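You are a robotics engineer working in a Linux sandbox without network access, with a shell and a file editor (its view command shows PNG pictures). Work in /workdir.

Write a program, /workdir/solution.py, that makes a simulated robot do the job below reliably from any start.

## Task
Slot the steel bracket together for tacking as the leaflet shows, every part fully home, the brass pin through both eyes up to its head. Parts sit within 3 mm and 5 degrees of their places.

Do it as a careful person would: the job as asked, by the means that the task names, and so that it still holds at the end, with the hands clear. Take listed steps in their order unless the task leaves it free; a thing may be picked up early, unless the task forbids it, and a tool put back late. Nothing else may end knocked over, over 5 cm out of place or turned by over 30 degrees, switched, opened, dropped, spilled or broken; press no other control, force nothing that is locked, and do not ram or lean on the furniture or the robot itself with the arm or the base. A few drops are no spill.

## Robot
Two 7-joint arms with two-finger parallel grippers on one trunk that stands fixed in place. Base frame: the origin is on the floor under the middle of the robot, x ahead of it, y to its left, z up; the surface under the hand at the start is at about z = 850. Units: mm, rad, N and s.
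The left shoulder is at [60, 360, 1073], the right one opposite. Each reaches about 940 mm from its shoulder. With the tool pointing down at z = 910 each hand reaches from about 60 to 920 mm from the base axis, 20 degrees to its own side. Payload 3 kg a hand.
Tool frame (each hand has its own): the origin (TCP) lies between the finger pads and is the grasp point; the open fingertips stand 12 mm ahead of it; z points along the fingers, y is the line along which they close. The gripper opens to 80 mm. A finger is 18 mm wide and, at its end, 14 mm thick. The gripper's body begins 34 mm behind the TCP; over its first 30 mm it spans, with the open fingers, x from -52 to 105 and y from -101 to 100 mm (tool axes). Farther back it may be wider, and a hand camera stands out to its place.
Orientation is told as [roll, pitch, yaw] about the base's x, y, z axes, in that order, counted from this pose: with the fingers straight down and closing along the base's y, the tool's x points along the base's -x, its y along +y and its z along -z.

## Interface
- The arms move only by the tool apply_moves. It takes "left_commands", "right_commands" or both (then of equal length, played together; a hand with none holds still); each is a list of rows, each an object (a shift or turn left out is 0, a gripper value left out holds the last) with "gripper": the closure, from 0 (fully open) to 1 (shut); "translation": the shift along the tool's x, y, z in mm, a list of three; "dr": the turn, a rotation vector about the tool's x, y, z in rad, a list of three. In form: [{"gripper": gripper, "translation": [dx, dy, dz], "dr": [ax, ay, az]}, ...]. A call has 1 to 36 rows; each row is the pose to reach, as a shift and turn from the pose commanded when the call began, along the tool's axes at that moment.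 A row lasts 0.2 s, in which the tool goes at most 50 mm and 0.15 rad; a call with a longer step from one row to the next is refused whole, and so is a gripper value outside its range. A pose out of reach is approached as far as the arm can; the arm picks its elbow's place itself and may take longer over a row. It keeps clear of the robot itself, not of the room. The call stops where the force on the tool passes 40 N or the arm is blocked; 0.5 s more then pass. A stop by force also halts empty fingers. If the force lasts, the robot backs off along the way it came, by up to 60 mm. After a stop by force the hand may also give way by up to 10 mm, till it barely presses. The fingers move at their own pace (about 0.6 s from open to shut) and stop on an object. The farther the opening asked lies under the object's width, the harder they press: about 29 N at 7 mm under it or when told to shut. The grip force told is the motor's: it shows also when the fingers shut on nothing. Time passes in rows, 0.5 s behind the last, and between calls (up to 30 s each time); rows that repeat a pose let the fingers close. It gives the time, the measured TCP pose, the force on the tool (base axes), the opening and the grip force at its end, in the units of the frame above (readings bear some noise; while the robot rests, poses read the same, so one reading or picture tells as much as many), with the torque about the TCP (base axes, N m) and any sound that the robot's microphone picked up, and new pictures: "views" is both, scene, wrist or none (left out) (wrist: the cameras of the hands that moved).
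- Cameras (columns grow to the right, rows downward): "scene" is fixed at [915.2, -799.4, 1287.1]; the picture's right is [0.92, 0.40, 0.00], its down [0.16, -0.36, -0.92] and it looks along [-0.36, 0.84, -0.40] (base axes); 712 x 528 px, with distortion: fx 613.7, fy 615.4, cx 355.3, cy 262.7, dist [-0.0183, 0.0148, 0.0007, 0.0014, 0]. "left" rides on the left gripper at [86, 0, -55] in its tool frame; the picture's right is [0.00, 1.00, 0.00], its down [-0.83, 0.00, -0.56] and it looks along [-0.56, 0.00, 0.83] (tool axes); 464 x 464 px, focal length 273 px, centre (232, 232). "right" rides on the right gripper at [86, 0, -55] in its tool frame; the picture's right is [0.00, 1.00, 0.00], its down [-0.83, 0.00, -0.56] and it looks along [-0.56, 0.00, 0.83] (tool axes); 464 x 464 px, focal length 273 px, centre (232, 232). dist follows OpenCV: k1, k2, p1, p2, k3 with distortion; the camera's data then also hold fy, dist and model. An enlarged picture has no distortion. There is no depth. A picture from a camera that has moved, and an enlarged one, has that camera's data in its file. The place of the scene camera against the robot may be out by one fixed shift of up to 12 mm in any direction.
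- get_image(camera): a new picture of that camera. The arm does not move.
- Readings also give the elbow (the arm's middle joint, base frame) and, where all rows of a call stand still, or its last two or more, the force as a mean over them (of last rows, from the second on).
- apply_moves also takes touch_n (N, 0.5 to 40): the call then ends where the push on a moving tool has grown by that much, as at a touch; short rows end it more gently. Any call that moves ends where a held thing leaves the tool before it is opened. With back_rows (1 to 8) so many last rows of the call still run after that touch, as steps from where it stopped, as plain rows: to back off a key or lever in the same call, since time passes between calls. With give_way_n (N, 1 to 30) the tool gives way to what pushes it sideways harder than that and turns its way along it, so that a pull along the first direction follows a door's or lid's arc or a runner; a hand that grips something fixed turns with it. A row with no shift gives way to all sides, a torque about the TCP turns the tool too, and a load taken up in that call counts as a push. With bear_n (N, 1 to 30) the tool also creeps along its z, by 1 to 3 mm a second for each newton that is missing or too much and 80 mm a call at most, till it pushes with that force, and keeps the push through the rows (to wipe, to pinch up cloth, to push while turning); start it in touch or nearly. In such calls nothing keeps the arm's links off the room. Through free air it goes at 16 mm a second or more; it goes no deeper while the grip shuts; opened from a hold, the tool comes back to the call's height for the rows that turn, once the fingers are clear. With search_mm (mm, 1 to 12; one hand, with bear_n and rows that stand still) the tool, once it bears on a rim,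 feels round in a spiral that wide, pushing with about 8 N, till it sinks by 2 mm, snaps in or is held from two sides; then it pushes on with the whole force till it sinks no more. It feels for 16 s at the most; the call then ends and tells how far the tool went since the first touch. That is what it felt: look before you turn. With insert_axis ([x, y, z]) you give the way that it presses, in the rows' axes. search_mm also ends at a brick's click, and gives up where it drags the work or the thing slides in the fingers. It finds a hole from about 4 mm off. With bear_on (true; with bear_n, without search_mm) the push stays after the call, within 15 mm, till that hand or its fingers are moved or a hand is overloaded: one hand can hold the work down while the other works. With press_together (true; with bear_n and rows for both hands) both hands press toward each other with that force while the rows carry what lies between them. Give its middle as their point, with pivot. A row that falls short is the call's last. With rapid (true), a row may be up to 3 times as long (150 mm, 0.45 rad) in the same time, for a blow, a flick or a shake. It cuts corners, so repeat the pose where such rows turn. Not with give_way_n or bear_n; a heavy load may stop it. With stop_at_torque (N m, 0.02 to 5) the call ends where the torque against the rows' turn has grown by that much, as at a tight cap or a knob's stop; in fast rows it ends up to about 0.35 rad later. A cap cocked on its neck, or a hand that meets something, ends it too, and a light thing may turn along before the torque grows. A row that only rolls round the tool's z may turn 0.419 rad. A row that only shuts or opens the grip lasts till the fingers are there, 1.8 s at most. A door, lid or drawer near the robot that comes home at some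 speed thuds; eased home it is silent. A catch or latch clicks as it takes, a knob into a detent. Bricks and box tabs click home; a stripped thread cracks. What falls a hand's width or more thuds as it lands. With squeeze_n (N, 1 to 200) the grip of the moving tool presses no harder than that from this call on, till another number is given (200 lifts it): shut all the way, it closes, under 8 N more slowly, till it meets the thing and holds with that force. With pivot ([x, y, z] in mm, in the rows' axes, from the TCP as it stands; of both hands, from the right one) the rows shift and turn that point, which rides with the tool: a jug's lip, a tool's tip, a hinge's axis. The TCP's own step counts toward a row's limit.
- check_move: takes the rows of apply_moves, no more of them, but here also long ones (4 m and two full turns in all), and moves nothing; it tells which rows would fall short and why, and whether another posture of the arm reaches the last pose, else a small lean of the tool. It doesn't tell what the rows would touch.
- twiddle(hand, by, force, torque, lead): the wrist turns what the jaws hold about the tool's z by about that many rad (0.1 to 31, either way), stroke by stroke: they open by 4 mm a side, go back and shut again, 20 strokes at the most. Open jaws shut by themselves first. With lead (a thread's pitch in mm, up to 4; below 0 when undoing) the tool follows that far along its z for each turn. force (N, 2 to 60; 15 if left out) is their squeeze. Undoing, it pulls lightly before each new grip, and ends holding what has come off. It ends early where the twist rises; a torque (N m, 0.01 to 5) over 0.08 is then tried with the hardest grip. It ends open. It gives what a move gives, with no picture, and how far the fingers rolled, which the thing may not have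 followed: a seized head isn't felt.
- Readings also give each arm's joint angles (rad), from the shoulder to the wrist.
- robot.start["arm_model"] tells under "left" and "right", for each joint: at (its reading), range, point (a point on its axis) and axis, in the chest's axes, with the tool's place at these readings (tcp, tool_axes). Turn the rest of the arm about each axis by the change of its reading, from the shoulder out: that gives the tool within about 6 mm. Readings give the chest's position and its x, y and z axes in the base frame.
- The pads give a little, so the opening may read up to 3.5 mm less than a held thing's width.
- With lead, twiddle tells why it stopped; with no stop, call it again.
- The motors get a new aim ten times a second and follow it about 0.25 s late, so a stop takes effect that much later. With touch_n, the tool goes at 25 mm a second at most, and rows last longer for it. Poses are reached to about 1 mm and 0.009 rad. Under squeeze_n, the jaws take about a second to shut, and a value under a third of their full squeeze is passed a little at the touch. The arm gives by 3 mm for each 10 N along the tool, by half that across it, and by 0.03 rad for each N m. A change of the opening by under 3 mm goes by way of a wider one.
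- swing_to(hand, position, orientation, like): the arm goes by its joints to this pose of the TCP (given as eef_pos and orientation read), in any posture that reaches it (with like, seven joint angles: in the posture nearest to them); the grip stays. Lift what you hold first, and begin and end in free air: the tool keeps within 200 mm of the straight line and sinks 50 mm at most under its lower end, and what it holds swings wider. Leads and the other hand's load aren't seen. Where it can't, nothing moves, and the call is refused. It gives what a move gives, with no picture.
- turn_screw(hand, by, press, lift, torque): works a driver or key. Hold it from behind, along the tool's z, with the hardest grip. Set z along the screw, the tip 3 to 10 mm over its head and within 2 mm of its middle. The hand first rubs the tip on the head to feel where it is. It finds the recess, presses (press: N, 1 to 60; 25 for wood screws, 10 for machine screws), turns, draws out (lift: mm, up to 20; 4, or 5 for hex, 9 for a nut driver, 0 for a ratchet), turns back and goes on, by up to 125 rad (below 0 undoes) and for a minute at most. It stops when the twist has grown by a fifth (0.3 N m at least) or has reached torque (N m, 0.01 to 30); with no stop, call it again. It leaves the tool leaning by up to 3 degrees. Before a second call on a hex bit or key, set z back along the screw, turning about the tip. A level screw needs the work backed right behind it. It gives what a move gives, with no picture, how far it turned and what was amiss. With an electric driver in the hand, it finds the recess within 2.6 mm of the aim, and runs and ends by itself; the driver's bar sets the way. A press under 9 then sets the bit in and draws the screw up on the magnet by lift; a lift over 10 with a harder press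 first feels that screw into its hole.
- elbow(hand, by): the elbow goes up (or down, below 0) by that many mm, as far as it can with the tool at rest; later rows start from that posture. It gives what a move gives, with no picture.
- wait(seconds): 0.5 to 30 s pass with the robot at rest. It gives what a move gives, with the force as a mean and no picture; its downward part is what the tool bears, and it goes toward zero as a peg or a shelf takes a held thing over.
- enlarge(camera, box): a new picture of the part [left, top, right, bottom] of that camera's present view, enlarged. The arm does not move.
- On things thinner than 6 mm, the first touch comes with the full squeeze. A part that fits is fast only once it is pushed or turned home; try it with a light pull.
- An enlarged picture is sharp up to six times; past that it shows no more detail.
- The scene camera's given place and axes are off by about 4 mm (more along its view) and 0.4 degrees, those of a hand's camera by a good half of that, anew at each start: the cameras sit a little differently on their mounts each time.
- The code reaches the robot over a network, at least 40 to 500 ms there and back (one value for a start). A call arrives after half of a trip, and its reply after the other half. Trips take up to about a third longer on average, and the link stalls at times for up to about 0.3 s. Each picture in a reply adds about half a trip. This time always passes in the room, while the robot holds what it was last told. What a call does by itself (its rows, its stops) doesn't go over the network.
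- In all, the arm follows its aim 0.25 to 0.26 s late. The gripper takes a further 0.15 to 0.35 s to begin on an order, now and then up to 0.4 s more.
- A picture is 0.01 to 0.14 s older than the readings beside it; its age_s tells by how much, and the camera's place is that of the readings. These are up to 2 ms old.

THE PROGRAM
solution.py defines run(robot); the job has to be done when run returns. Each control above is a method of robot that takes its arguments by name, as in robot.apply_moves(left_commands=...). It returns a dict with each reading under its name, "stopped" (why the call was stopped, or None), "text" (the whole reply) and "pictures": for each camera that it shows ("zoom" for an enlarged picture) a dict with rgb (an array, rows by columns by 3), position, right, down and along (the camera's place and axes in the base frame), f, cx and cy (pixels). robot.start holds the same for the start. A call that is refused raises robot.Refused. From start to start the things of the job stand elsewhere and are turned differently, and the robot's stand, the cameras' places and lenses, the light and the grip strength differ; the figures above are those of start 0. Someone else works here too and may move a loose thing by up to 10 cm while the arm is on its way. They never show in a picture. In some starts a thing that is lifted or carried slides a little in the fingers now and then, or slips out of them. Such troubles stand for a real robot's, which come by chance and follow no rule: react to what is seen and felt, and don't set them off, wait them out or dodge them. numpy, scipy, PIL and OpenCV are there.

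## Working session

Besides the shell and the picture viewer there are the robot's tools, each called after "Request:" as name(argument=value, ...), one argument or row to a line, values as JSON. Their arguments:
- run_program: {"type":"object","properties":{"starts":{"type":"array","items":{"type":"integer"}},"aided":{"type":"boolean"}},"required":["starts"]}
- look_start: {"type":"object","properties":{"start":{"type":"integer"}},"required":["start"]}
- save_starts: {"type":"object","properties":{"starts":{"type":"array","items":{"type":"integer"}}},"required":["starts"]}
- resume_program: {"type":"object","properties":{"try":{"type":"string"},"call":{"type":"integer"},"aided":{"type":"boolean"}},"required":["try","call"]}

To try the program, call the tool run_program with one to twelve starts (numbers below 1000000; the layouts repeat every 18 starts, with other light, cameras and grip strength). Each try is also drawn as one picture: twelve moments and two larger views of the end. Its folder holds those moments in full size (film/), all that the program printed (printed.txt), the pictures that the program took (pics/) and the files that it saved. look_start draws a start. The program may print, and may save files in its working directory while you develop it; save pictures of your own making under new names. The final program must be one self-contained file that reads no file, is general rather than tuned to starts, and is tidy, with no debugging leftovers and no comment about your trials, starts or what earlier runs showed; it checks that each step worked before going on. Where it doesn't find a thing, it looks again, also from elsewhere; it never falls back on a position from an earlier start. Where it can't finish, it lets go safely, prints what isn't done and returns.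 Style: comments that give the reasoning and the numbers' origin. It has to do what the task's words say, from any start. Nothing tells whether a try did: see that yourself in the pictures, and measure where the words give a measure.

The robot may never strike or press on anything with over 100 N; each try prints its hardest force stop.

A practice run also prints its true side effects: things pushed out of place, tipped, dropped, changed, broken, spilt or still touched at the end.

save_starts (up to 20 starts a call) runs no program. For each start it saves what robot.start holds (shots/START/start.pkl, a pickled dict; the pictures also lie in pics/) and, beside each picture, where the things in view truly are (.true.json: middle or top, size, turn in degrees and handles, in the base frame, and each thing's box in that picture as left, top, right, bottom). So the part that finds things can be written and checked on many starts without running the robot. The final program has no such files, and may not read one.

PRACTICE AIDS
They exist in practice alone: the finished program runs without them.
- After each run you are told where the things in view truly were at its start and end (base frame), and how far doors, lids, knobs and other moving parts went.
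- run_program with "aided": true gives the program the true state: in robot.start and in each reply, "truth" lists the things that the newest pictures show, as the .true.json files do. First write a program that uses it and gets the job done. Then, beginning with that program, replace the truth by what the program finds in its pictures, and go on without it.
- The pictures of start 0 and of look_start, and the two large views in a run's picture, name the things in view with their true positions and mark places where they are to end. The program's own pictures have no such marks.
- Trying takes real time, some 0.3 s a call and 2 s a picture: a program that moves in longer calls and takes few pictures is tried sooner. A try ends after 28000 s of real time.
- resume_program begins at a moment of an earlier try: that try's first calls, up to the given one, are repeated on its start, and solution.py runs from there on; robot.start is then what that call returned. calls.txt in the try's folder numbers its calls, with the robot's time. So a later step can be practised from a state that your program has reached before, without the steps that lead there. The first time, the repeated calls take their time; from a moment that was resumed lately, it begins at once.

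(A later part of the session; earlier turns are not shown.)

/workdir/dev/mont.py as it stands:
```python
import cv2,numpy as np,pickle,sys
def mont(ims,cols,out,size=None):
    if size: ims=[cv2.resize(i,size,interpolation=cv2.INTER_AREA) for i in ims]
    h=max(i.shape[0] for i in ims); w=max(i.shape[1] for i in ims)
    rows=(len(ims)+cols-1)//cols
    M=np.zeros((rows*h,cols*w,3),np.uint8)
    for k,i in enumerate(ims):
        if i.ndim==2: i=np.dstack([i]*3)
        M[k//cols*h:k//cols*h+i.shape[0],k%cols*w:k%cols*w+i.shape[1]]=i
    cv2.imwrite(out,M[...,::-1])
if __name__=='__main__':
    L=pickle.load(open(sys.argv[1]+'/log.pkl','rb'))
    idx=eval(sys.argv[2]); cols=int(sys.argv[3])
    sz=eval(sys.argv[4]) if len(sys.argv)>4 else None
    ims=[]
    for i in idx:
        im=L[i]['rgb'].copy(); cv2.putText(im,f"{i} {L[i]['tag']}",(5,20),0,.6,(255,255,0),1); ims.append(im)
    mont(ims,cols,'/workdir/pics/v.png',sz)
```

```bash
cd /workdir/dev; sed -n 1,330p p8_job.py
```

```text
# ---------------------------------------------------------------------------
# The job.
# ---------------------------------------------------------------------------
# Where a part waits for its last measurement, in its seat's frame: about 8 mm short of the
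# first touch. A gusset's back meets the outer rib, so it comes down 4 mm farther out.
WAITING = {"web": (0, 0, 16), "rib": (0, 0, 58), "gusset": (4, 0, 18), "boss": (0, 0, 16),
           "deck": (0, 0, 17), "lug": (0, 0, 16), "pin": (-56, 0, 0)}
SETBACKS = 7        # allowed for each part


class Job(Bench):
    margin = 0.0    # asked of the plate's place on top of the usual, once that has proved too tight
    tried = ()      # where pushes began and were aimed, so that a part is not pushed to and fro

    # -- taking and leaving --------------------------------------------------
    def grasp(self, thing, plan):
        arm = plan.arm
        self.calibrate(arm)
        thing.T = plan.turned
        self.travel(arm, self.overhead(arm, thing.T @ inv(plan.grip)), gap=opening(plan.width), rest=3)
        self.sight([arm.picture(widened(thing.points, 12))], thing)
        take = thing.T @ inv(plan.grip)
        stopped = arm.move(self.overhead(arm, just_before(take)), just_before(take), take, step=8, touch_n=6, rest=1)
        if stopped and arm.pose[2, 3] > take[2, 3] + 2:
            note("touched on the way down", to_twist(inv(take) @ arm.pose), arm.force)
            raise Lost(thing)
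        arm.set_gap(0)
        note("gripped", thing.kind, arm.gap, to_twist(inv(take) @ arm.pose), arm.force)
        # The pads give, so the gap may read up to 3.5 mm under the part's width.
        if not -4 < arm.gap - plan.width < 2.5:
            arm.set_gap(opening(plan.width))
            raise Lost(thing)
        arm.hold(thing, plan)
        thing.origin = thing.T

    def pick(self, thing, plan):
        arm = plan.arm
        self.grasp(thing, plan)
        clear = arm.aim
        if thing.kind == "pin" and any(norm(lug.middle - thing.middle) < 35 for lug in self.seated("lug")):
            clear = thing.T @ shift(-50) @ inv(thing.T) @ arm.aim    # it is caught in an eye
            self.expect(arm, arm.move(clear, step=4, touch_n=10))
        self.expect(arm, arm.move(self.overhead(arm, clear), step=15))

    def release(self, arm):
        arm.part = None
        arm.set_gap(min(arm.width + 10, FULL_GAP))
        self.expect(arm, arm.move(raised(arm.aim, 25), self.overhead(arm, raised(arm.aim, 50)), step=15, rest=3))

    def set_down(self, arm, goal, resting):
        """Lowers the load to the goal till it touches; it will then lie as `resting`."""
        part = arm.part
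        self.travel(arm, raised(goal, 20) @ inv(arm.grip), rest=3)
        self.sight_load(arm, [arm.picture(widened(part.points, 15))])
        if part.kind in RAIL_LENGTH and goal[2, 2] > 0.8:     # it has to find the gap between its rails
            self.lower(arm, goal, 0, 22)
        else:
            put = goal @ inv(arm.grip)
            arm.move(raised(put, 10), raised(put, -9), step=2.5, touch_n=3)
            self.expect(arm, None)
        note("set down", part.kind, to_twist(inv(goal) @ part.T))
        self.release(arm)
        part.T = resting
        self.sight([arm.picture(widened(part.points, 15))], part, 10, 0.15)

    # -- putting in ----------------------------------------------------------
    def home(self, kind, seat, pictures):
        """The seat's pose as these pictures show it. Lugs and pin follow the deck, which has play."""
        T = self.sight(pictures, self.plate)
        if kind in ("lug", "pin"):
            deck = self.seated("deck")[0]
            seen = self.sight(pictures, deck, 2.5 if T is not None else 7, 0.02)
            if T is None or seen is not None:
                yaw = heading(self.plate.T) + wrap(heading(deck.T) - heading(self.plate.T), PI)
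                T = flat(*deck.place, yaw) @ inv(deck.seat)
        return (self.plate.T if T is None else T) @ seat

    def measure(self, arm, seat):
        """The seat and the load in pictures from one pose, so that the camera's errors cancel."""
        pictures = [arm.picture(), arm.picture(widened(arm.part.points, 10))]
        self.sight_load(arm, pictures[1:])
        return self.home(arm.part.kind, seat, pictures[:1])

    def approach(self, arm, seat):
        """Goes above the seat, by way of a look past the load if that hides the plate from there."""
        def above():
            return self.overhead(arm, self.plate.T @ seat @ shift(*WAITING[arm.part.kind]) @ inv(arm.grip))

        def shown(T):
            return exposure([arm.view(T)], *self.plate.body, self.bodies(self.plate, arm.part))
        if shown(above()) < 2.5 * HIDDEN:
            room = Room(self.things(arm.part))
            poses = [self.overhead(arm, raised(above() @ shift(x, y), 20)) for x in (0, -50) for y in (-80, 80)]
            poses = [T for T in poses if arm.reaches(T) and room(arm, T, arm.gap) > 15]
            if poses:
                self.sight([self.look(arm, max(poses, key=shown))], self.plate)
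        self.travel(arm, above(), rest=3)

    def insert(self, arm, seat, turned):
        """Brings the load home in the seat, turned as given (both in the plate's frame), and lets go."""
        part = arm.part
        out, _, height = WAITING[part.kind]
        self.approach(arm, turned)
        home = self.measure(arm, turned)
        for _ in range(2):
            T = home @ shift(out, 0, height) @ inv(arm.grip)
            self.expect(arm, arm.move(raised(T, max(0.0, arm.aim[2, 3] - T[2, 3])), T, step=8, touch_n=6, rest=3))
            home = self.measure(arm, turned)
            if self.slide_pin(arm, home) if part.kind == "pin" else self.lower(arm, home, out, height):
                return self.leave(arm, seat, home)
            back = home[:3, :3] @ [out, 0, height] - (part.place - home[:3, 3])
            self.expect(arm, arm.move(shift(*back * ((1, 1, 0) if part.kind == "pin" else UP)) @ arm.aim, step=8))
        raise Trouble(f"the {part.kind} does not go home")

    def lower(self, arm, home, out, height):
        """Lowers the load into its slots, feeling round if it meets their rim. True if it is down."""
        def tool(x, z):
            return home @ shift(x, 0, z) @ inv(arm.grip)

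        def left():
            self.expect(arm, None)
            return arm.part.place[2] - home[2, 3]
        arm.move(tool(out, height - 4), tool(out / 10, height - 6), tool(0, -9), step=2.5, touch_n=7)
        note("touch", left(), to_twist(inv(home) @ arm.part.T), arm.force, bool(arm.reply["stopped"]))
        if left() > 2.5:
            arm.play([arm.aim] * 2, bear_n=14, search_mm=3, insert_axis=(-arm.aim[2, :3]).tolist())
            note("search", to_twist(inv(home) @ arm.part.T), arm.force, str(arm.reply["stopped"])[25:90])
        # On the rim it would stand 6 mm or more too high.
        return left() < 3.5

    def slide_pin(self, arm, home):
        """Slides the pin along its axis, less hard than would push the bracket away. True if it is in."""
        arm.move(home @ inv(arm.grip), step=2.5, touch_n=6, rest=2)
        self.expect(arm, None)
        note("pin", to_twist(inv(home) @ arm.part.T), arm.force, bool(arm.reply["stopped"]))
        return norm(arm.part.place - home[:3, 3]) < 3

    def nudge_pin(self, arm, pin, seat):
        """Looks at the pin from the side, and pushes its head on to the lug. Returns the seat's pose.

        The shut fingers push and do not grip, since a gripped pin would drag the lugs over.
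        """
        tool = shift(z=5) @ turn(*to_twist(inv(arm.grip))[3:])
        tips = apply(tool, hand_points(0))
        tool = shift(-PIN_HEAD - tips[np.abs(tips[:, 2]) < 7, 0].max()) @ tool
        for beyond in (0.5, 1.2, 1.9, None):
            pictures = self.close_looks(pin, 2)
            home = self.home("pin", seat, pictures)
            self.sight(pictures, pin, 7, 0.03)
            short = -apply(inv(home), pin.place)[0]
            note("pin short", short)
            # At 9 mm short, its point is out of the far eye.
            if beyond is None or not 1.2 < short < 9:
                return home
            behind = home @ shift(-short - 6) @ tool
            self.travel(arm, self.overhead(arm, behind), gap=0)
            self.expect(arm, arm.move(behind, step=8, touch_n=6, rest=2))
            arm.move(home @ shift(beyond) @ tool, step=1.5, touch_n=4, rest=2)
            pin.T = home
            self.expect(arm, arm.move(behind, self.overhead(arm, behind), step=15))

    def leave(self, arm, seat, home):
        """Lets go of a part that feels home, and checks by eye that it is."""
        part = arm.part
        dragged = (part.place - home[:3, 3]) * [1, 1, 0]
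        if norm(dragged) > 3:   # the feeling round has taken the plate along
            self.carry(self.plate, shift(*dragged) @ self.plate.T)
        turned = min((seat @ symmetry for symmetry in SYMMETRIES[part.kind]),
                     key=lambda T: norm(inv(self.plate.T @ T)[:3, :3] @ part.T[:3, :3] - np.eye(3)))
        part.T, arm.part = self.plate.T @ turned, None
        try:
            self.release(arm)
            if part.kind == "pin":
                home = self.nudge_pin(arm, part, turned)
            else:
                part.T = home = self.home(part.kind, turned, [arm.picture()])
                if self.sight([arm.picture(widened(part.points, 10))], part, 4, 0.03) is None:
                    self.sight(self.close_looks(part, 1), part, 4, 0.03)
        except Lost:
            raise Lost(part)
        note("seated", part.kind, to_twist(inv(home) @ part.T))
        if not in_place(part, home):
            raise Lost(part)
        part.seat = seat
        if part.kind != "deck":
            part.T = home

    # -- making room ---------------------------------------------------------
    def shortfall(self, stances):
        """How far the plate is from where an upright hand gets both each loose part and its seat."""
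        # Hand and wrist stand out some 130 mm from the plate's middle, whichever way they are turned.
        worst = 130 - self.to_tall_things(stances[..., 0])
        if self.loose("gusset"):    # at the outer ribs and the gussets, the hand's body reaches to these corners
            corners = [x * point.real + y * point.imag * 1j for point in (145 + 32j, 105 + 101j)
                       for x in (-1, 1) for y in (-1, 1)]
            worst = np.maximum(worst, 12 - self.to_fixtures(placed(stances, corners)).min(-1))
        for part in self.loose():
            seats = placed(stances, [point_of(seat[:2, 3]) for seat in SEATS[part.kind]])
            far = np.array([np.abs(seats - point_of(arm.shoulder)) for arm in self.arms])
            if part.kind == "boss":     # these two can be laid down on the way, and so change hands
                far = far.min(0).max(-1)
            elif part.kind == "pin":
                far = far.max(-1).min(0) + 50
            else:
                to_part = np.array([arm.distance(part.place) for arm in self.arms])
                far = far[to_part <= max(EASY_REACH, to_part.min())].max(-1).min(0)
            worst = np.maximum(worst, far - EASY_REACH)
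        return worst + self.margin

    def plan_leg(self, leg):
        """The arm and the angles of towing_pose that suit this leg best, or None."""
        way = self.plate.T[:3, :2] @ [leg[1].real, leg[1].imag]
        # A hook's roll lifts the other finger 7 mm clear.
        choices = ((np.arange(-5, 6) * 0.2, [0.52], (PI, 0), (-0.085, 0.085)) if leg[2]
                   else ([0], (0.1, 0.3, 0.5), (PI, 0), [0]))
        options = []
        for arm, angles in itertools.product(self.arms, itertools.product(*choices)):
            T = towing_pose(self.plate.T, leg, *angles)
            poses = [raised(T, 60)] + [shift(*(s * way)) @ T for s in (0, 0.33, 0.67, 1)]
            if arm.reaches(*poses):
                # With the forearm in line with the tool the wrist has to spin to keep the pose.
                cost = abs(angles[0]) + angles[1] + 0.4 * (angles[2] == 0) + 0.3 * (not arm.calibrated) + 5 * max(
                    0, *(arm.posture(p)[1] @ p[:3, 2] - 0.8 for p in poses))
                options.append((cost, arm, angles, poses))
        now = stance_of(self.plate.T)
        room = Room(self.things(self.plate, *(b for b in self.loose("boss") if outside(now, point_of(b.place)) < 25)),
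                    table=False)
        for _, arm, angles, poses in sorted(options, key=lambda option: option[0]):
            if all(room(arm, p, FULL_GAP) > 6 for p in poses):
                return arm, angles
        return None

    def plan_tow(self):
        """The first leg with its arm and angles, and the plate's whole track; None if it may or must stay."""
        now = stance_of(self.plate.T)
        least = self.clearance(placed(now, PLATE_RIM)).min()
        if self.seated("boss") or (self.shortfall(now) < 0 and least > 10):
            return None
        planned = functools.lru_cache(lambda k: self.plan_leg(LEGS[k]))
        bosses = np.array([point_of(boss.place) for boss in self.loose("boss")])
        tracks, chosen = now[None, None], np.zeros((1, 0), int)
        # A beam search: every leg is tried on the 200 best tracks so far.
        for _ in range(8):
            n, k = np.indices((len(tracks), len(LEGS))).reshape(2, -1)
            (middle, spin), (points, ways, hooks) = tracks[n, -1].T, LEGS[k].T
            points, slack = middle + spin * points, 0.8 * hooks.real
            # The hand leans against the way, and gains up to 110 mm of reach if that is outward.
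            out = np.array([points - point_of(arm.shoulder) for arm in self.arms])
            askew = np.maximum(np.abs(np.angle(-spin * ways / out)) - slack, 0)
            fine = (np.abs(out) < EASY_REACH + 110 * np.cos(askew)).any(0)
            fine &= (hooks != 0) | (self.to_rack(points) > 45)
            if chosen.size:
                fine &= np.isin(chosen[n, 0], [first for first in np.unique(chosen[:, 0]) if planned(first)])
            n, k = n[fine], k[fine]
            legs = towed(tracks[n, -1], LEGS[k])
            room = self.clearance(placed(legs, PLATE_RIM)).min(-1)
            fine = room.min(1) > min(20, least - 2)
            tracks, chosen = np.concatenate([tracks[n], legs], axis=1)[fine], np.c_[chosen[n], k][fine]
            lack = np.maximum(self.shortfall(tracks[:, -1]) + 15, 30 - room[fine, -1])
            in_the_way = (outside(tracks[:, :, None], bosses).min(1) < 30).sum(1)
            order = np.argsort(np.maximum(lack, -20) + 100 * in_the_way + 10 * LEGS[chosen, 2].real.sum(1))
            for i in order[lack[order] < 0]:
                if planned(chosen[i, 0]):
                    return (LEGS[chosen[i, 0]], *planned(chosen[i, 0])), tracks[i]
            cells = np.round(tracks[order, -1] * [1 / 15, 4])
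            keep = order[np.sort(np.unique(cells, axis=0, return_index=True)[1])[:200]]
            tracks, chosen = tracks[keep], chosen[keep]
        return None

    def tow(self, leg, arm, angles):
        """Slides the plate along one leg."""
        self.calibrate(arm)
        note("hook", arm.side, np.round(leg), np.array(angles))
        self.travel(arm, self.overhead(arm, towing_pose(self.plate.T, leg, *angles)), gap=FULL_GAP, rest=3)
        self.sight([arm.picture()], self.plate)
        T, before = towing_pose(self.plate.T, leg, *angles), stance_of(self.plate.T)
        # The plate slides under 5 to 8 N; about twice that keeps a hook in its hole.
        options = dict(bear_n=13, insert_axis=(-T[2, :3]).tolist()) if leg[2] else {}
        self.expect(arm, arm.move(self.overhead(arm, T), raised(T, 4 if leg[2] else 0), step=8, touch_n=6))
        if leg[2]:
            arm.play([arm.aim] * 6, **options)
            if T[2, 3] - arm.pose[2, 3] < 3:    # a corner of the fingertip is on the rim
                note("rim", T[2, 3] - arm.pose[2, 3])
                arm.play([arm.aim] * 2, search_mm=4, **options)
        note("hooked", T[2, 3] - arm.pose[2, 3], arm.force)
        start, idle = point_of(arm.pose[:2, 3]), 0 if leg[2] else 7
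        way = before[1] * leg[1] * (1 + idle / abs(leg[1]))
        # The plate's edge lifts a rake by some 2 mm, so that is aimed at the table once it bears.
        low = raised(arm.aim, 0 if leg[2] else TABLE_Z + 0.5 - apply(arm.pose, hand_points(FULL_GAP))[:, 2].min())
        arm.move(*(shift(s * way.real, s * way.imag) @ low for s in (12 / abs(way), 1)), step=5, **options)
        note("towed", T[2, 3] - arm.pose[2, 3], arm.force, arm.reply["stopped"])
        share = max(0, abs(point_of(arm.pose[:2, 3]) - start) - idle) / abs(leg[1])
        self.carry(self.plate, pose_of(towed(before, leg * [1, share, 1])[-1], TABLE_Z + SLAB))
        self.expect(arm, arm.move(raised(arm.aim, 15), self.overhead(arm, raised(arm.aim, 80)), step=20, rest=3))
        try:
            self.sight([arm.picture()], self.plate, 20, 0.2)
        except Lost:    # the fingers slipped on the way
            note("tow slipped")
            T = self.viewpoint(arm, self.plate.place, 0, 350)
            self.find_plate([arm.picture() if T is None else self.look(arm, T)])

    def free_spots(self, part, track, margin):
        """Spots of the table for the part, this far from other things and the plate's track; the best first."""
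        spots = CHART[::5, ::5, 0] + 1j * CHART[::5, ::5, 1]
        free = (self.clearance(spots) > margin) & (outside(track[:, None, None], spots).min(0) > margin + 12)
        for other in self.loose():
            free &= np.abs(spots - point_of(other.middle)) > (40 if other is part else margin + 25)
        # It is best where an upright hand can take it on to the plate, and not on one of the table's holes.
        onward = np.min([np.maximum(np.abs(spots - point_of(arm.shoulder)), abs(track[-1, 0] - point_of(arm.shoulder)))
                         for arm in self.arms], axis=0)
        awkward = np.maximum(onward + 25 - EASY_REACH, 115 - self.to_tall_things(spots))
        clutter = np.where(self.clutter > 0, self.clutter, 0.03)
        clutter = cv2.dilate(clutter, np.ones((15, 15)))[::5, ::5]
        cost = np.abs(spots - point_of(part.place)) + 30 * np.maximum(awkward, 0) + 3000 * clutter
        found = []
        for spot in spots[free][np.argsort(cost[free])]:
            if all(abs(spot - other) > 50 for other in found):
                found.append(spot)
                yield np.array([spot.real, spot.imag, TABLE_Z])

    def park(self, boss, track):
        """Stands the boss upright on the table, clear of the plate's track."""
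        def stand(thing, spot):
            # It would tip at 0.6 rad, so one that lay on its side may be let go 0.25 aslant.
            goals = [shift(*spot) @ turn(z=yaw) @ shift(z=8 * abs(tilt)) @ turn(y=tilt) @ shift(z=TAB)
                     for yaw in np.arange(24) * PI / 12 for tilt in ([0] if thing.T[2, 2] > 0.8 else [-0.25, 0.25])]
            return plan_transfer(self.arms, thing, goals, self.things(boss))
        for spot in itertools.islice(self.free_spots(boss, track, 32), 6):
            plan = stand(boss, spot)
            if plan:
```

```bash
cd /workdir/dev; sed -n 330,623p p8_job.py; cat n8.py; cat tb.sh; cat k9.py
```

```text
            if plan:
                note("park", plan.arm.side, plan.cost, spot, lean_of(plan.turned @ inv(plan.grip)))
                self.pick(boss, plan)
                return self.set_down(plan.arm, plan.goal, shift(*spot + TAB * UP))
        # With no room for a leaning hand, it is first laid in the open, its top toward the arm.
        for spot in itertools.islice(self.free_spots(boss, track, 50), 6):
            bearing = min(self.arms, key=lambda arm: arm.distance(spot)).bearing(spot)
            for off in (0, 0.7, -0.7):
                lying = flat(*spot + 12 * UP, bearing + off) @ turn(y=-PI / 2)
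                plan = stand(Thing("boss", lying), spot) and plan_transfer(
                    self.arms, boss, [lying @ symmetry for symmetry in SYMMETRIES["boss"]], self.things(boss),
                    HOLDS["boss"] + BOSS_BY_ITS_ENDS)
                if plan:
                    note("park lying", plan.arm.side, plan.cost, spot, plan.width)
                    self.pick(boss, plan)
                    return self.set_down(plan.arm, plan.goal, lying)
        raise Trouble("there is no way to move a boss aside")

    def make_room(self):
        """Gets the plate within reach, and the bosses off it and out of its way."""
        for _ in range(14):
            leg, track = self.plan_tow() or (None, stance_of(self.plate.T)[None])
            # A boss is 12 mm in radius; the fingers that take it need some 15 more.
            bosses = [b for b in self.loose("boss") if outside(track, point_of(b.place)).min() < (25 if leg else 16)]
            if bosses:
                self.park(min(bosses, key=lambda b: min(arm.distance(b.place) for arm in self.arms)), track)
            elif leg:
                self.tow(*leg)
            else:
                return
        raise Trouble("the plate could not be brought within reach")

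    def relay_pin(self, pin, goals):
        """The leaflet leaves no room to take the pin by its head, so it first goes onto empty rails."""
        best = None
        for (_, slot), half in itertools.product(RACKED[:5], HALF_TURNS):
            # On the rails' edges the head's axis lies 22 mm above the board, the point 5 mm lower.
            goal = self.rack.T @ shift(*slot[:2, 3], 22) @ half @ shift(-13.5)
            resting = Thing("pin", goal @ shift(z=-0.3) @ turn(y=0.11))
            onward = plan_transfer(self.arms, resting, goals, self.things(pin))
            first = onward and plan_transfer(self.arms, pin, [goal], self.things(pin), PIN_BY_ITS_ENDS)
            if first and (best is None or first.cost + onward.cost < best[0]):
                best = (first.cost + onward.cost, first, resting.T)
        if best is None:
            raise Trouble("no hand gets at the pin")
        _, plan, resting = best
        self.pick(pin, plan)
        self.set_down(plan.arm, plan.goal, resting)

    # -- picking up what has fallen ------------------------------------------
    def empty_rails(self, part):
        """Upright poses for a sheet between rails that are long enough, free and within reach."""
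        slots = [self.rack.T @ shift(*slot[:2, 3], TAB * (part.kind != "rib")) @ half for kind, slot in RACKED
                 for half in HALF_TURNS if RAIL_LENGTH.get(kind, 0) > 0.8 * RAIL_LENGTH[part.kind]]
        return [T for T in slots if self.arms[0].distance(T[:3, 3]) < EASY_REACH - 20 and all(
            part.shape[0].distance(T, other.points, 10).min() > 8 for other in self.loose() if other is not part)]

    def hand_over(self, first, second):
        """Passes the load of the first plan's arm to that of the second."""
        giver, taker, part = first.arm, second.arm, first.arm.part
        symmetry = inv(first.goal) @ second.turned
        self.travel(giver, first.goal @ inv(giver.grip), rest=3)
        self.travel(taker, part.T @ symmetry @ inv(second.grip) @ shift(z=-90), gap=opening(SHEET), rest=3)
        self.expect(taker, taker.move(taker.aim @ shift(z=45), step=15, touch_n=6, rest=3))
        pictures = [arm.picture(widened(part.points, 15)) for arm in self.arms]
        hands = [(fingers(round(arm.gap)) + HAND, arm.pose) for arm in self.arms]
        T, quality = settle(pictures, *part.body, hands)
        note("held out", to_twist(inv(part.T) @ T), quality)
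        if quality > FOUND:
            part.T, giver.grip = T, inv(giver.pose) @ T
        turned = part.T @ symmetry
        self.expect(taker, taker.move(turned @ inv(second.grip), step=8, touch_n=6, rest=2))
        taker.set_gap(0)
        note("handed over", taker.gap, taker.force)
        if not SHEET - 4 < taker.gap < SHEET + 2.5:
            taker.set_gap(opening(SHEET))
            raise Trouble(f"the {part.kind} could not be passed to the other hand")
        giver.part, part.T = None, turned
        taker.hold(part, second)
        part.origin = second.goal
        giver.set_gap(min(giver.width + 12, FULL_GAP))
        self.expect(giver, giver.move(giver.aim @ shift(z=-90), step=15))

    def slides(self, part):
        """Level ways along which a fallen part can slide, each with its pose at the end. Those that
        leave it the most room come first."""
        prism, laid = part.shape[0], levelled(part)
        corner = part.middle[:2] - 250
        heights = relief(self.bodies(part), corner, 500)

        def under(points, chart=heights):
            u, v = np.round(points[..., :2] - corner).astype(int).T
            return chart[v, u].T
        face = part.middle + np.mgrid[-66:67:3, -66:67:3, 0:1].reshape(3, -1).T
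        face = face[prism.distance(laid, face, 1) < 0]
        rim, outward = apply(part.T, prism.edges[:, :3]), prism.edges[:, 9:12] @ part.T[:3, :3].T
        found = []
        for length, k in itertools.product((14, 22, 32, 46, 70, 96, 130, 170), range(24)):
            way = length * level(heading(self.rack.T) + k * PI / 12)
            # No edge that goes ahead may run into anything, and its middle has to end up supported.
            ahead = rim[outward @ way > 0.2 * length]
            path = ahead + np.linspace(3 / length, 1, length // 2)[:, None, None] * way
            floor = under(face + way)
            borne = cv2.convexHull((face[floor > floor.max() - 1, :2] - part.middle[:2]).astype(np.float32))
            if ((under(path) < np.maximum(ahead[:, 2], under(ahead)) + 2.5).all()
                    and self.to_edge(point_of(part.middle + way)) > 40
                    and all(abs(point_of(part.middle + way) - place) > 10 for place in self.tried)
                    and cv2.pointPolygonTest(borne, (0, 0), True) > 4):
                free = cv2.distanceTransform((heights < floor.max() + 1).astype(np.uint8), cv2.DIST_L2, 3)
                found.append((0.07 * length - min(under(face + way, free).min(), 30), way,
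                              shift(*way[:2], floor.max() + prism.half[2] - part.middle[2]) @ laid))
        return [slide[1:] for slide in sorted(found, key=lambda slide: slide[0])]

    def plan_push(self, part):
        """The arm, the shut hand's first pose, the way and the part's last pose for a push after which
        the fingers have room to take it. Failing that, the first push that can be made at all, or None."""
        room, with_part, fallback = Room(self.things(part)), Room(self.things()), None
        for way, goal in self.slides(part):
            options = [(cost + with_part.strain(arm, T, 0), arm, T)
                       for cost, T in pushing_poses(part, unit(way)) for arm in self.arms]
            for cost, arm, T in sorted(options, key=lambda option: option[0]):
                poses = [shift(*s * way) @ T for s in np.linspace(0.2, 1, 5)]
                if cost < np.inf and arm.reaches(*poses) and all(room(arm, pose, 0) > 1 for pose in poses):
                    if any(plan_lifts(self.arms, Thing(part.kind, shift(*-6 * unit(way)) @ goal), room)):
                        return arm, T, way, goal
                    fallback = fallback or (arm, T, way, goal)
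                    break
        return fallback

    def push(self, part):
        """Slides a fallen part off what it leans on or lies against, or first takes a boss out of the way."""
        plan = self.plan_push(part)
        if plan is None:
            for boss in self.loose("boss"):
                if norm(part.points - boss.middle, axis=1).min() < 40:
                    return self.park(boss, np.array([(point_of(part.middle), 1), stance_of(self.plate.T)]))
            raise Trouble(f"no hand gets at a fallen {part.kind}")
        arm, T, way, goal = plan
        note("PUSH", part.kind, arm.side, way, lean_of(T))
        self.tried += (point_of(part.middle), point_of(part.middle + way))
        self.calibrate(arm)
        self.travel(arm, self.overhead(arm, T), gap=0, rest=2)
        self.expect(arm, arm.move(raised(T, 12), T, step=5, touch_n=4, rest=2))
        # A sheet slides under 3 N, the rack under some 20.
        arm.move(shift(*way) @ T, step=4, touch_n=10, rest=2)
        gone = (arm.pose[:3, 3] - T[:3, 3]) @ unit(way) / norm(way)
        note("pushed", gone, arm.force)
        part.T = goal if gone > 0.5 else part.T
        back = shift(*-3 * unit(way)) @ arm.aim
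        self.expect(arm, arm.move(back, self.overhead(arm, raised(back, 30)), step=15))
        return self.examine(part)

    def lay_out(self, part):
        """Lays a fallen part flat in the open, for a plain hold. Where no hold gets it, it is pushed."""
        prism, laid, room = part.shape[0], shift(*-part.middle) @ levelled(part), Room(self.things(part))

        def ease(T):
            lifts = plan_lifts(self.arms, Thing(part.kind, T), room, PLAIN_HOLDS)
            # With its camera over the part's top, a hand is in the way of the other.
            return min((plan.cost + 30 * (plan.grip[0, 2] > 0.5) for plan in itertools.islice(lifts, 4)),
                       default=np.inf)
        spots = self.free_spots(part, stance_of(self.plate.T)[None], norm(prism.half) + 35)
        for spot in itertools.islice(spots, 3 * any(plan_lifts(self.arms, part, room))):
            poses = sorted((flat(*spot + prism.half[2] * UP, k * PI / 6) @ laid for k in range(12)), key=ease)[:4]
            # Fingertips that stand out beyond the part meet the table first.
            goals = [raised(T, h) @ half for h in (0, 7) for T in poses for half in SYMMETRIES[part.kind]]
            plan = plan_transfer(self.arms, part, goals, self.things(part), FALLEN_HOLDS[part.kind])
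            if plan:
                note("LAYOUT", part.kind, plan.arm.side, plan.cost, plan.width, spot)
                self.pick(part, plan)
                return self.set_down(plan.arm, plan.goal, raised(plan.goal, poses[0][2, 3] - plan.goal[2, 3]))
        return self.push(part)

    def stand_up(self, part):
        """Brings a fallen sheet upright into empty rails, or at least a step nearer to that."""
        goals, obstacles = self.empty_rails(part), self.things(part)
        plan = plan_transfer(self.arms, part, goals, obstacles, FALLEN_HOLDS[part.kind])
        plans = [plan] if plan else goals and plan_handover(
            self.arms, part, goals, obstacles, apply(self.rack.T, [0, -120, 170]))
        if not plans:
            return self.lay_out(part)
        note("STAND UP", part.kind, [(p.arm.side, round(p.cost), p.width) for p in plans])
        self.calibrate(plans[-1].arm)
        self.pick(part, plans[0])
        if len(plans) > 1:
            self.hand_over(*plans)
        self.set_down(plans[-1].arm, plans[-1].goal, plans[-1].goal)

    # -- the leaflet, step by step -------------------------------------------
    def install(self, kind):
        """Puts in one part of this kind, or does what has to come before that."""
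        # What has fallen on to the plate would be in the way of the others.
        parts = [part for part in self.loose(kind) if kind != "boss"
                 and outside(stance_of(self.plate.T), point_of(part.points.T)).min() < 10]
        if not parts:
            self.make_room()
            parts = self.loose(kind)
        seats = [(seat, seat @ symmetry) for seat in self.free_seats(kind) for symmetry in SYMMETRIES[kind]]
        goals = [self.plate.T @ turned for _, turned in seats]
        plans = [(plan_transfer(self.arms, part, goals, self.things(part)), part) for part in parts]
        plans = [(plan, part) for plan, part in plans if plan]
        if not plans:
            return self.prepare(parts, goals)
        plan, part = min(plans, key=lambda option: option[0].cost)
        note("PLAN", kind, plan.arm.side, plan.cost, lean_of(plan.goal @ inv(plan.grip)))
        self.pick(part, plan)
        return self.insert(plan.arm, *next(seat for seat, goal in zip(seats, goals) if goal is plan.goal))

    def prepare(self, parts, goals):
        """None of these parts can go straight to a goal, so one of them or the plate is moved first."""
        kind = parts[0].kind
        if kind == "pin":
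            return self.relay_pin(parts[0], goals)
        if kind == "boss":
            return self.park(parts[0], stance_of(self.plate.T)[None])
        for part in parts + self.loose():
            to_slot = min(norm(part.place - (self.rack.T @ slot)[:3, 3]) for _, slot in RACKED)
            racked = part.T[2, 2] > 0.97 and to_slot < 12
            if not racked and part.kind in RAIL_LENGTH:
                return self.stand_up(part)
            if not racked and part.kind == "deck":
                return self.lay_out(part)
        self.margin = 15 - (self.shortfall(stance_of(self.plate.T)) - self.margin)
        if not self.plan_tow():
            raise Trouble(f"no hand can bring a {kind} to its seat")
        return None

    def recover(self, trouble):
        """Empties the hands, then finds out how things stand."""
        for arm in self.arms:
            if arm.wound_up():
                self.unwind(arm)
            if arm.part:
                self.set_down(arm, arm.part.origin, arm.part.origin)
        doubtful = [trouble.thing] if isinstance(trouble, Lost) else []
        # A sheet that falls over sweeps a boss along.
        self.survey([boss for part in doubtful if part.kind in RAIL_LENGTH for boss in self.loose("boss")
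                     if norm(boss.place - part.place) < 100] + doubtful)

    def inspect(self):
        """A last look at the parts that nothing holds down; the others were seen as they were covered."""
        for part in self.seated("gusset") + self.seated("boss"):
            pictures = self.close_looks(part, 1, 40)
            self.sight(pictures, self.plate)
            self.sight(pictures, part, 4, 0.03)
            note("inspected", part.kind, to_twist(inv(self.plate.T @ part.seat) @ part.T)[:3])
            if not in_place(part, self.plate.T @ part.seat):
                raise Lost(part)

    def to_do(self):
        return [kind for kind, count in COUNT.items() for _ in range(count - len(self.seated(kind)))]

    def assemble(self):
        """Works through the leaflet. After a setback it takes stock, and goes on from how things stand."""
        setbacks, trouble, inspected = collections.Counter(), None, False
        while trouble or self.to_do() or not inspected:
            self.mind_time()
            try:
                if trouble or self.missing():
                    self.recover(trouble)
                    trouble = None
                elif self.to_do():
                    self.install(self.to_do()[0])
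                else:
                    inspected = True
                    self.inspect()
            except Trouble as new:
                note("SETBACK", new)
                trouble, step = new, len(self.to_do())
                setbacks[step] += 1
                if setbacks[step] > SETBACKS:
                    raise Stuck(str(new))

    def retire(self, arm):
        """Puts a load down, where it came from or else right under the hand, and takes the arm away."""
        with contextlib.suppress(Trouble):
            if arm.part:
                self.set_down(arm, arm.part.origin, arm.part.origin)
        with contextlib.suppress(Trouble):
            if arm.part:
                arm.move(raised(arm.aim, TABLE_Z - arm.part.points[:, 2].min()), step=5, touch_n=4)
                self.release(arm)
            self.stand_by(arm)


def run(robot):
    job = Job(robot)
    try:
        job.assemble()
        print("The bracket is together, ready for tacking.")
    except Exception as reason:     # whatever went wrong, the hands have to let go safely
        print(f"Stopped: {reason}. Not done: {', '.join(job.to_do()) or 'the last check'}.")
    for arm in job.arms:
        job.retire(arm)
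from n4 import *
out=[]
for s,i,j,kind in((139,62,None,'boss'),(2,149,None,'pin'),(11,103,24,'gusset'),(8,154,61,'lug'),(145,121,28,'lug'),(6,103,50,'rib')):
    L=L_(30,s); th=[(k,T) for k,T,_ in L[i]['things']]; del L
    if j is not None:
        O=D[j][5]; th=O[:2]+[th[2]]+O[2:]+[(kind,recognise(*case(j))[0])]
    idx=max(n for n,(k,T) in enumerate(th) if k==kind); plate=th[3][1]
    def seat(k,T): return next((n for n,S in enumerate(SEATS.get(k,[])) if in_place(Thing(k,T),plate@S)),None)
    out.append((s%18,[(k,T,seat(k,T)) for k,T in th],idx)); print(s,[k[0]+str(seat(k,T))[0] for k,T in th])
pickle.dump(out,open('fallreal.pkl','wb'))
export OMP_NUM_THREADS=1 OPENBLAS_NUM_THREADS=1
timeout 560 python3 tb.py "list($1)[0::2]" > /tmp/a0 2>&1 &
timeout 560 python3 tb.py "list($1)[1::2]" > /tmp/a1 2>&1; wait
cat /tmp/a0 /tmp/a1 | sort -n > /tmp/tb.txt; echo ok $(grep -c " ok" /tmp/tb.txt) of $(wc -l < /tmp/tb.txt)
from tb import *
job,part=state(int(sys.argv[1])); room=Room(job.things(part)); print(apply(inv(job.plate.T),part.middle),(inv(job.plate.T)@part.T)[:3,:3].T,len(job.empty_rails(part)))
L=list(plan_lifts(job.arms,part,room)); print(len(L),[(p.arm.side,round(p.cost),p.width) for p in L][:10]); R=[]
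for base,turned,tool,w in takes(part,FALLEN_HOLDS[part.kind]):
    T=turned@tool
    for a in job.arms:
        if a.reaches(T): R.append((round(room(a,T,opening(w)),1),round(room(a,T,w+8),1),round(base),w,'lean %.1f'%lean_of(T),tool[:3,3].round().tolist(),a.side,[t.kind for t in job.things(part) if Room([t],False)(a,T,opening(w))<1]))
for r in sorted(R)[::-1][:5]: print(*r)
```

```bash
cd /workdir/dev; tail -n 40 ../runs/031_start199/calls.txt | cut -c1-200; grep -n "UNWIND" ../runs/0[23]*_start*/notes.txt | cut -c1-170 | tail -30; cat dbg.py | head -40
```

```text
234 564.3 s apply_moves
235 565.6 s apply_moves
236 566.9 s apply_moves
237 571.0 s apply_moves
238 571.2 s get_image
239 574.6 s apply_moves
240 579.1 s apply_moves
241 579.3 s get_image
242 582.3 s apply_moves
243 582.5 s get_image
244 585.1 s apply_moves
245 585.2 s get_image
246 597.7 s apply_moves
247 603.1 s apply_moves
248 605.7 s apply_moves
249 610.6 s swing_to
250 615.7 s apply_moves
251 619.2 s apply_moves
252 619.4 s get_image
253 622.8 s apply_moves
254 627.3 s apply_moves
255 627.5 s get_image
256 630.7 s apply_moves
257 630.9 s get_image
258 633.5 s apply_moves
259 633.7 s get_image
260 647.6 s apply_moves
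261 651.7 s apply_moves
262 655.6 s apply_moves
263 655.8 s get_image
264 659.2 s apply_moves
265 663.7 s apply_moves
266 663.9 s get_image
267 667.1 s apply_moves
268 667.3 s get_image
269 669.9 s apply_moves
270 670.1 s get_image
271 685.1 s apply_moves
272 689.1 s apply_moves
273 693.0 s apply_moves
../runs/026_start126/notes.txt:94:[61] UNWIND left [-0.084 0.059 0.7 2.3 -0.049 0.8 -0.2] [498.7 79.7 973.8]
../runs/026_start126/notes.txt:117:[76] UNWIND right [0.2 0.8 0.9 1.4 -0.6 1.2 -1.2] [563.0 141.8 975.0]
../runs/026_start127/notes.txt:76:[45] UNWIND right [0.5 0.3 0.2 1.9 -0.066 0.9 -1.6] [532.6 25.0 972.5]
../runs/026_start127/notes.txt:107:[64] UNWIND left [-0.3 0.4 0.8 2.0 -0.3 0.9 -0.091] [596.1 87.7 972.9]
../runs/026_start128/notes.txt:67:[39] UNWIND right [0.6 0.6 0.091 1.5 -0.058 1.1 1.5] [602.1 89.3 973.8]
../runs/026_start129/notes.txt:56:[38] UNWIND right [0.047 0.1 0.6 2.2 -0.1 0.8 1.5] [485.0 -22.0 974.4]
../runs/026_start130/notes.txt:77:[46] UNWIND right [0.016 0.8 1.0 1.4 -0.7 1.2 -1.3] [603.3 94.7 974.4]
../runs/026_start130/notes.txt:107:[65] UNWIND left [-0.3 0.5 0.7 1.8 -0.4 1.0 -0.2] [667.3 159.4 973.6]
../runs/026_start131/notes.txt:70:[43] UNWIND right [0.6 0.4 0.1 1.8 -0.052 1.0 1.6] [545.8 74.9 973.7]
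../runs/026_start132/notes.txt:78:[47] UNWIND right [-1.5 -1.0 1.9 1.6 1.0 1.3 1.0] [570.0 74.3 975.6]
../runs/026_start132/notes.txt:120:[74] UNWIND left [0.2 0.3 0.2 1.9 -0.080 0.9 -0.4] [636.9 136.8 974.6]
../runs/026_start133/notes.txt:78:[46] UNWIND right [0.4 0.6 0.4 1.6 -0.3 1.1 -1.4] [549.9 120.7 973.9]
../runs/026_start133/notes.txt:107:[60] UNWIND left [-0.6 0.2 1.2 2.2 -0.2 0.8 -0.1] [516.6 89.4 974.5]
../runs/026_start133/notes.txt:260:[155] UNWIND left [2.9 -1.0 -1.6 1.9 -1.1 1.4 -1.0] [419.8 -120.9 1011.8]
../runs/026_start134/notes.txt:50:[30] UNWIND right [0.4 0.1 0.3 2.1 -0.049 0.9 -1.6] [493.7 -14.1 973.7]
../runs/026_start136/notes.txt:51:[35] UNWIND right [-0.3 0.9 1.3 1.8 -0.9 1.2 -1.2] [545.4 50.9 974.0]
../runs/026_start137/notes.txt:90:[52] UNWIND right [0.037 0.8 0.9 1.4 -0.7 1.2 -1.3] [603.1 97.0 973.4]
../runs/026_start137/notes.txt:121:[71] UNWIND left [-0.3 0.5 0.7 1.8 -0.4 1.0 -0.2] [667.9 158.9 973.9]
../runs/026_start137/notes.txt:195:[117] UNWIND left [2.9 -1.3 -1.6 1.6 -1.3 1.5 -1.3] [555.1 -76.9 964.4]
../runs/031_start199/notes.txt:157:[94] UNWIND left [2.8 -0.8 -1.6 2.1 -0.8 1.2 1.3] [331.2 -123.7 1010.3]
../runs/031_start209/notes.txt:210:[130] UNWIND left [2.9 -1.0 -1.7 1.8 -1.1 1.3 2.1] [476.3 -99.2 968.0]
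import pickle,sys,glob
import numpy as np
np.set_printoptions(precision=3,suppress=True,linewidth=170)
for f in sorted(glob.glob('/workdir/dev/p[0-9]_*.py')): exec(compile(open(f).read(),f,'exec'))
from mont import mont
def overlay(p,bodies,others=(),k=1,dots=True):
    im=cv2.resize(p.rgb,None,fx=k,fy=k,interpolation=cv2.INTER_CUBIC) if k!=1 else p.rgb.copy()
    for i,(sh,T) in enumerate(bodies):
        e=Edges(p,sh,T,list(others)+[b for j,b in enumerate(bodies) if j!=i])
        if len(e.points)<1: continue
        d,m=e.match(.25)
        for uv,mm in zip(e.uv,m):
            cv2.circle(im,tuple(int(v) for v in np.round((uv*k-.5)*16)),14,(0,255,0) if mm>.4 else (255,0,0),-1,cv2.LINE_AA,4)
    return im
def rectified(p,T,xr,yr,s,gridstep=10):
    xs=np.arange(xr[0],xr[1],1/s); ys=np.arange(yr[1],yr[0],-1/s)
    X,Y=np.meshgrid(xs,ys); uv=p.project(apply(T,np.stack([X,Y,0*X],-1)))
    im=p.sample(uv,p.rgb).copy(); g=im.copy()
    for x in np.arange(np.ceil(xr[0]/gridstep)*gridstep,xr[1],gridstep):
        u=int(round((x-xr[0])*s)); cv2.line(g,(u,0),(u,9999),(0,255,255)); cv2.putText(im,'%d'%x,(u+1,10),0,.33,(255,255,0))
    for y in np.arange(np.ceil(yr[0]/gridstep)*gridstep,yr[1],gridstep):
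        v=int(round((yr[1]-y)*s)); cv2.line(g,(0,v),(9999,v),(0,255,255)); cv2.putText(im,'%d'%y,(1,v-1),0,.33,(255,255,0))
    return (im*.8+g*.2).astype(np.uint8)
def load(run):
    import glob
    d=glob.glob('/workdir/runs/%03d_*'%run)[0]
    return pickle.load(open(d+'/log.pkl','rb'))
def pic(L,i,mount=None):
    d=L[i]; p=Picture(d,d['mount'] if mount is None else mount); p.tool=d['T']; p.blockers=[(fingers(round(d['gap']))+HAND[:1],d['T'])]
    return p
def note(*a): print(*a)
def L_(run,n): return pickle.load(open(f'/workdir/runs/{run:03d}_start{n}/log.pkl','rb'))
def show(ims,cols,size=(420,420)): mont(ims,cols,'/workdir/pics/v.png',size)
def bodies_of(L,i,*but): return [(SHAPES[k],t) for k,t,_ in L[i]['things'] if k not in but+('fixtures',)]
def truth(L,i,name): return [t for t in L[i]['truth'] or [] if name in t['name']]
```

```bash
cd /workdir/dev; sed -n 290,378p p7_bench.py
```

```text
        if quality < FAINT:
            raise Trouble("the leaflet is not to be seen")
        self.rack, self.leaflet, self.fixtures = Thing("rack", T), Thing("leaflet", leaflet), Thing("fixtures", T)
        self.parts = [Thing(kind, T @ slot) for kind, slot in RACKED]

    def find_plate(self, pictures):
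        shape = joined([t.body for t in [self.plate] + self.seated()]) if self.plate else SHAPES["plate"]
        guesses = [T for T in scan(pictures, SHAPES["plate"][0], TABLE_Z + SLAB, 5)
                   if self.clearance(point_of(T[:2, 3])) > 30][:3] + [t.T for t in [self.plate] if t]
        others = self.bodies(self.plate, *self.seated())
        T, quality = best_fit(pictures, shape, guesses, others, (8, 8, 0, 0, 0, 0.04))
        note("plate", T is not None and T[:2, 3], quality)
        if quality < FOUND + 0.1:
            raise Trouble("the foot plate is not to be seen")
        self.plate = self.plate or Thing("plate", T)
        before, merits = self.plate.T, []
        # It looks the same after half a turn. The lesser turn is taken, unless its odd parts show otherwise.
        odd = [part for part in self.seated() if self.free_seats(part.kind)]
        for half in HALF_TURNS:
            self.carry(self.plate, flat(*T[:2, 3], TABLE_Z + SLAB, heading(T)) @ half)
            seen = sum(best_fit(pictures, p.shape, [p.T], self.bodies(p), (3, 3, 0, 0, 0, 0))[1] for p in odd)
            lead = 1 if norm(T[:3, 3] - before[:3, 3]) < 15 else 0.05
            merits.append((seen + lead * before[:3, 0] @ self.plate.T[:3, 0], self.plate.T))
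        self.carry(self.plate, max(merits, key=lambda merit: merit[0])[1])

    def missing(self):
        return [kind for kind, count in COUNT.items() for _ in range(count - sum(p.kind == kind for p in self.parts))]

    def suspects(self, pictures, kind):
        """Cells of the chart where a missing part of this kind may be, the likeliest first."""
        cells = CHART[..., 0] + 1j * CHART[..., 1]
        beside_leaflet = np.abs(apply(inv(self.leaflet.T), chart_points(0))[..., 0]) > 210
        likely = 1.0 * (self.to_edge(cells) > -10) * (self.to_tall_things(cells) > np.where(beside_leaflet, -100, 8))
        if self.last_seen:      # nothing falls, rolls or is moved much over 100 mm
            likely *= np.exp(-np.min([np.abs(cells - place) for place in self.last_seen], axis=0) / 100)
        if kind == "pin":       # on the table, the rack's board, its rails or the deck
            brass = np.max([brass_at(pictures, chart_points(TABLE_Z + z)) for z in (9, 21, 33, 75)], axis=0)
            return list(peaks(cv2.GaussianBlur(brass ** 2, (0, 0), 3) * np.minimum(4 * likely, 1), 60, 4))
        knot, bright = knots(pictures, self.bodies(), TABLE_Z + (20 if kind == "boss" else 10))
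        prism = SHAPES[kind][0]
        if kind == "boss":      # one that stands shows a ring, 21 mm above what it stands on
            raised_floor = np.minimum(outside(stance_of(self.plate.T), cells), self.to_rack(cells)) < 8
            ring = np.maximum(*(likeness(pictures, prism, TABLE_Z + z)[0] * where
                                for z, where in ((21, 1), (30, raised_floor))))
            return list(peaks((2 * knot + ring) * bright * likely, 22, 12))
        # A flat part shows its outline, on the table, on the rack's board or on its rails.
        face = prism.moved(shift(*-prism.middle) @ inv(prism.frame))
        yaws = np.linspace(0, 2 * PI, int(norm(prism.half[:2])), endpoint=False)
        outline = np.max([likeness(pictures, face, TABLE_Z + z, yaws).max(0) for z in (6, 17, 30)], axis=0)
        return self.comb(kind, 3 * [outline * np.minimum(4 * likely, 1)] + [knot * bright * likely], likely)

    def comb(self, kind, clues, likely):
        """The best cell of each chart of clues, and then those that cover most of where the part is likely
        to be, since one that leans gives no clue. A look at a cell takes in 35 mm to each side."""
        fresh = self.unsearched[kind]
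        for clue in clues + 5 * [None]:
            for cell in peaks(cv2.blur(likely * fresh, (35, 35)) if clue is None else clue * fresh, 0, 1):
                yield cell
                fresh[(np.abs(CHART - CHART[cell]) < 35).all(2)] *= 0.2

    def find_stray(self, pictures, kind):
        """Looks closely at each suspect, till no part of this kind is missing."""
        small = kind == "boss"
        for cell in self.suspects(pictures, kind):
            if kind not in self.missing():
                return
            if any(p.shape[0].distance(p.T, np.r_[CHART[cell], p.middle[2]][None], 12)[0] < (12 if small else 0)
                   for p in self.loose()):
                continue
            dummy = Thing("boss", shift(*CHART[cell], relief(self.bodies(), CHART[cell] - 8, 16).max() + TAB))
            self.mind_time()
            try:
                close = self.close_looks(dummy, *((2, 25) if small else (3, 70)))
            except Trouble:     # what is out of the arms' reach is none of the kit
                note("stray out of reach", CHART[cell])
                continue
            T, quality = recognise(close, kind, dummy.place, heading(self.rack.T), self.bodies())
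            note("stray", CHART[cell], len(close), kind, T[:3, 3], T[:3, 2], quality)
            if quality >= {"boss": FOUND + 0.07, "pin": FOUND}.get(kind, SURE):
                self.parts.append(Thing(kind, T))

    def examine(self, part):
        """Looks for the part near its pose from three sides, and notes whether it is in a seat or is missing."""
        pictures, others = self.close_looks(part, 3, 25 if part.kind == "boss" else 45), self.bodies(part)
        spans = (9, 9, 9, 0, 0, 0)
        if part.kind == "pin" and part.place[2] > TABLE_Z + 60:     # it may have slid in the eyes
            spans = (18, 2, 2, 0, 0, 0)
        elif part.kind in RAIL_LENGTH and self.to_rack(point_of(part.place)) < 0:      # or along its rails
            spans = (42, 6, 9, 0, 0, 0)
```

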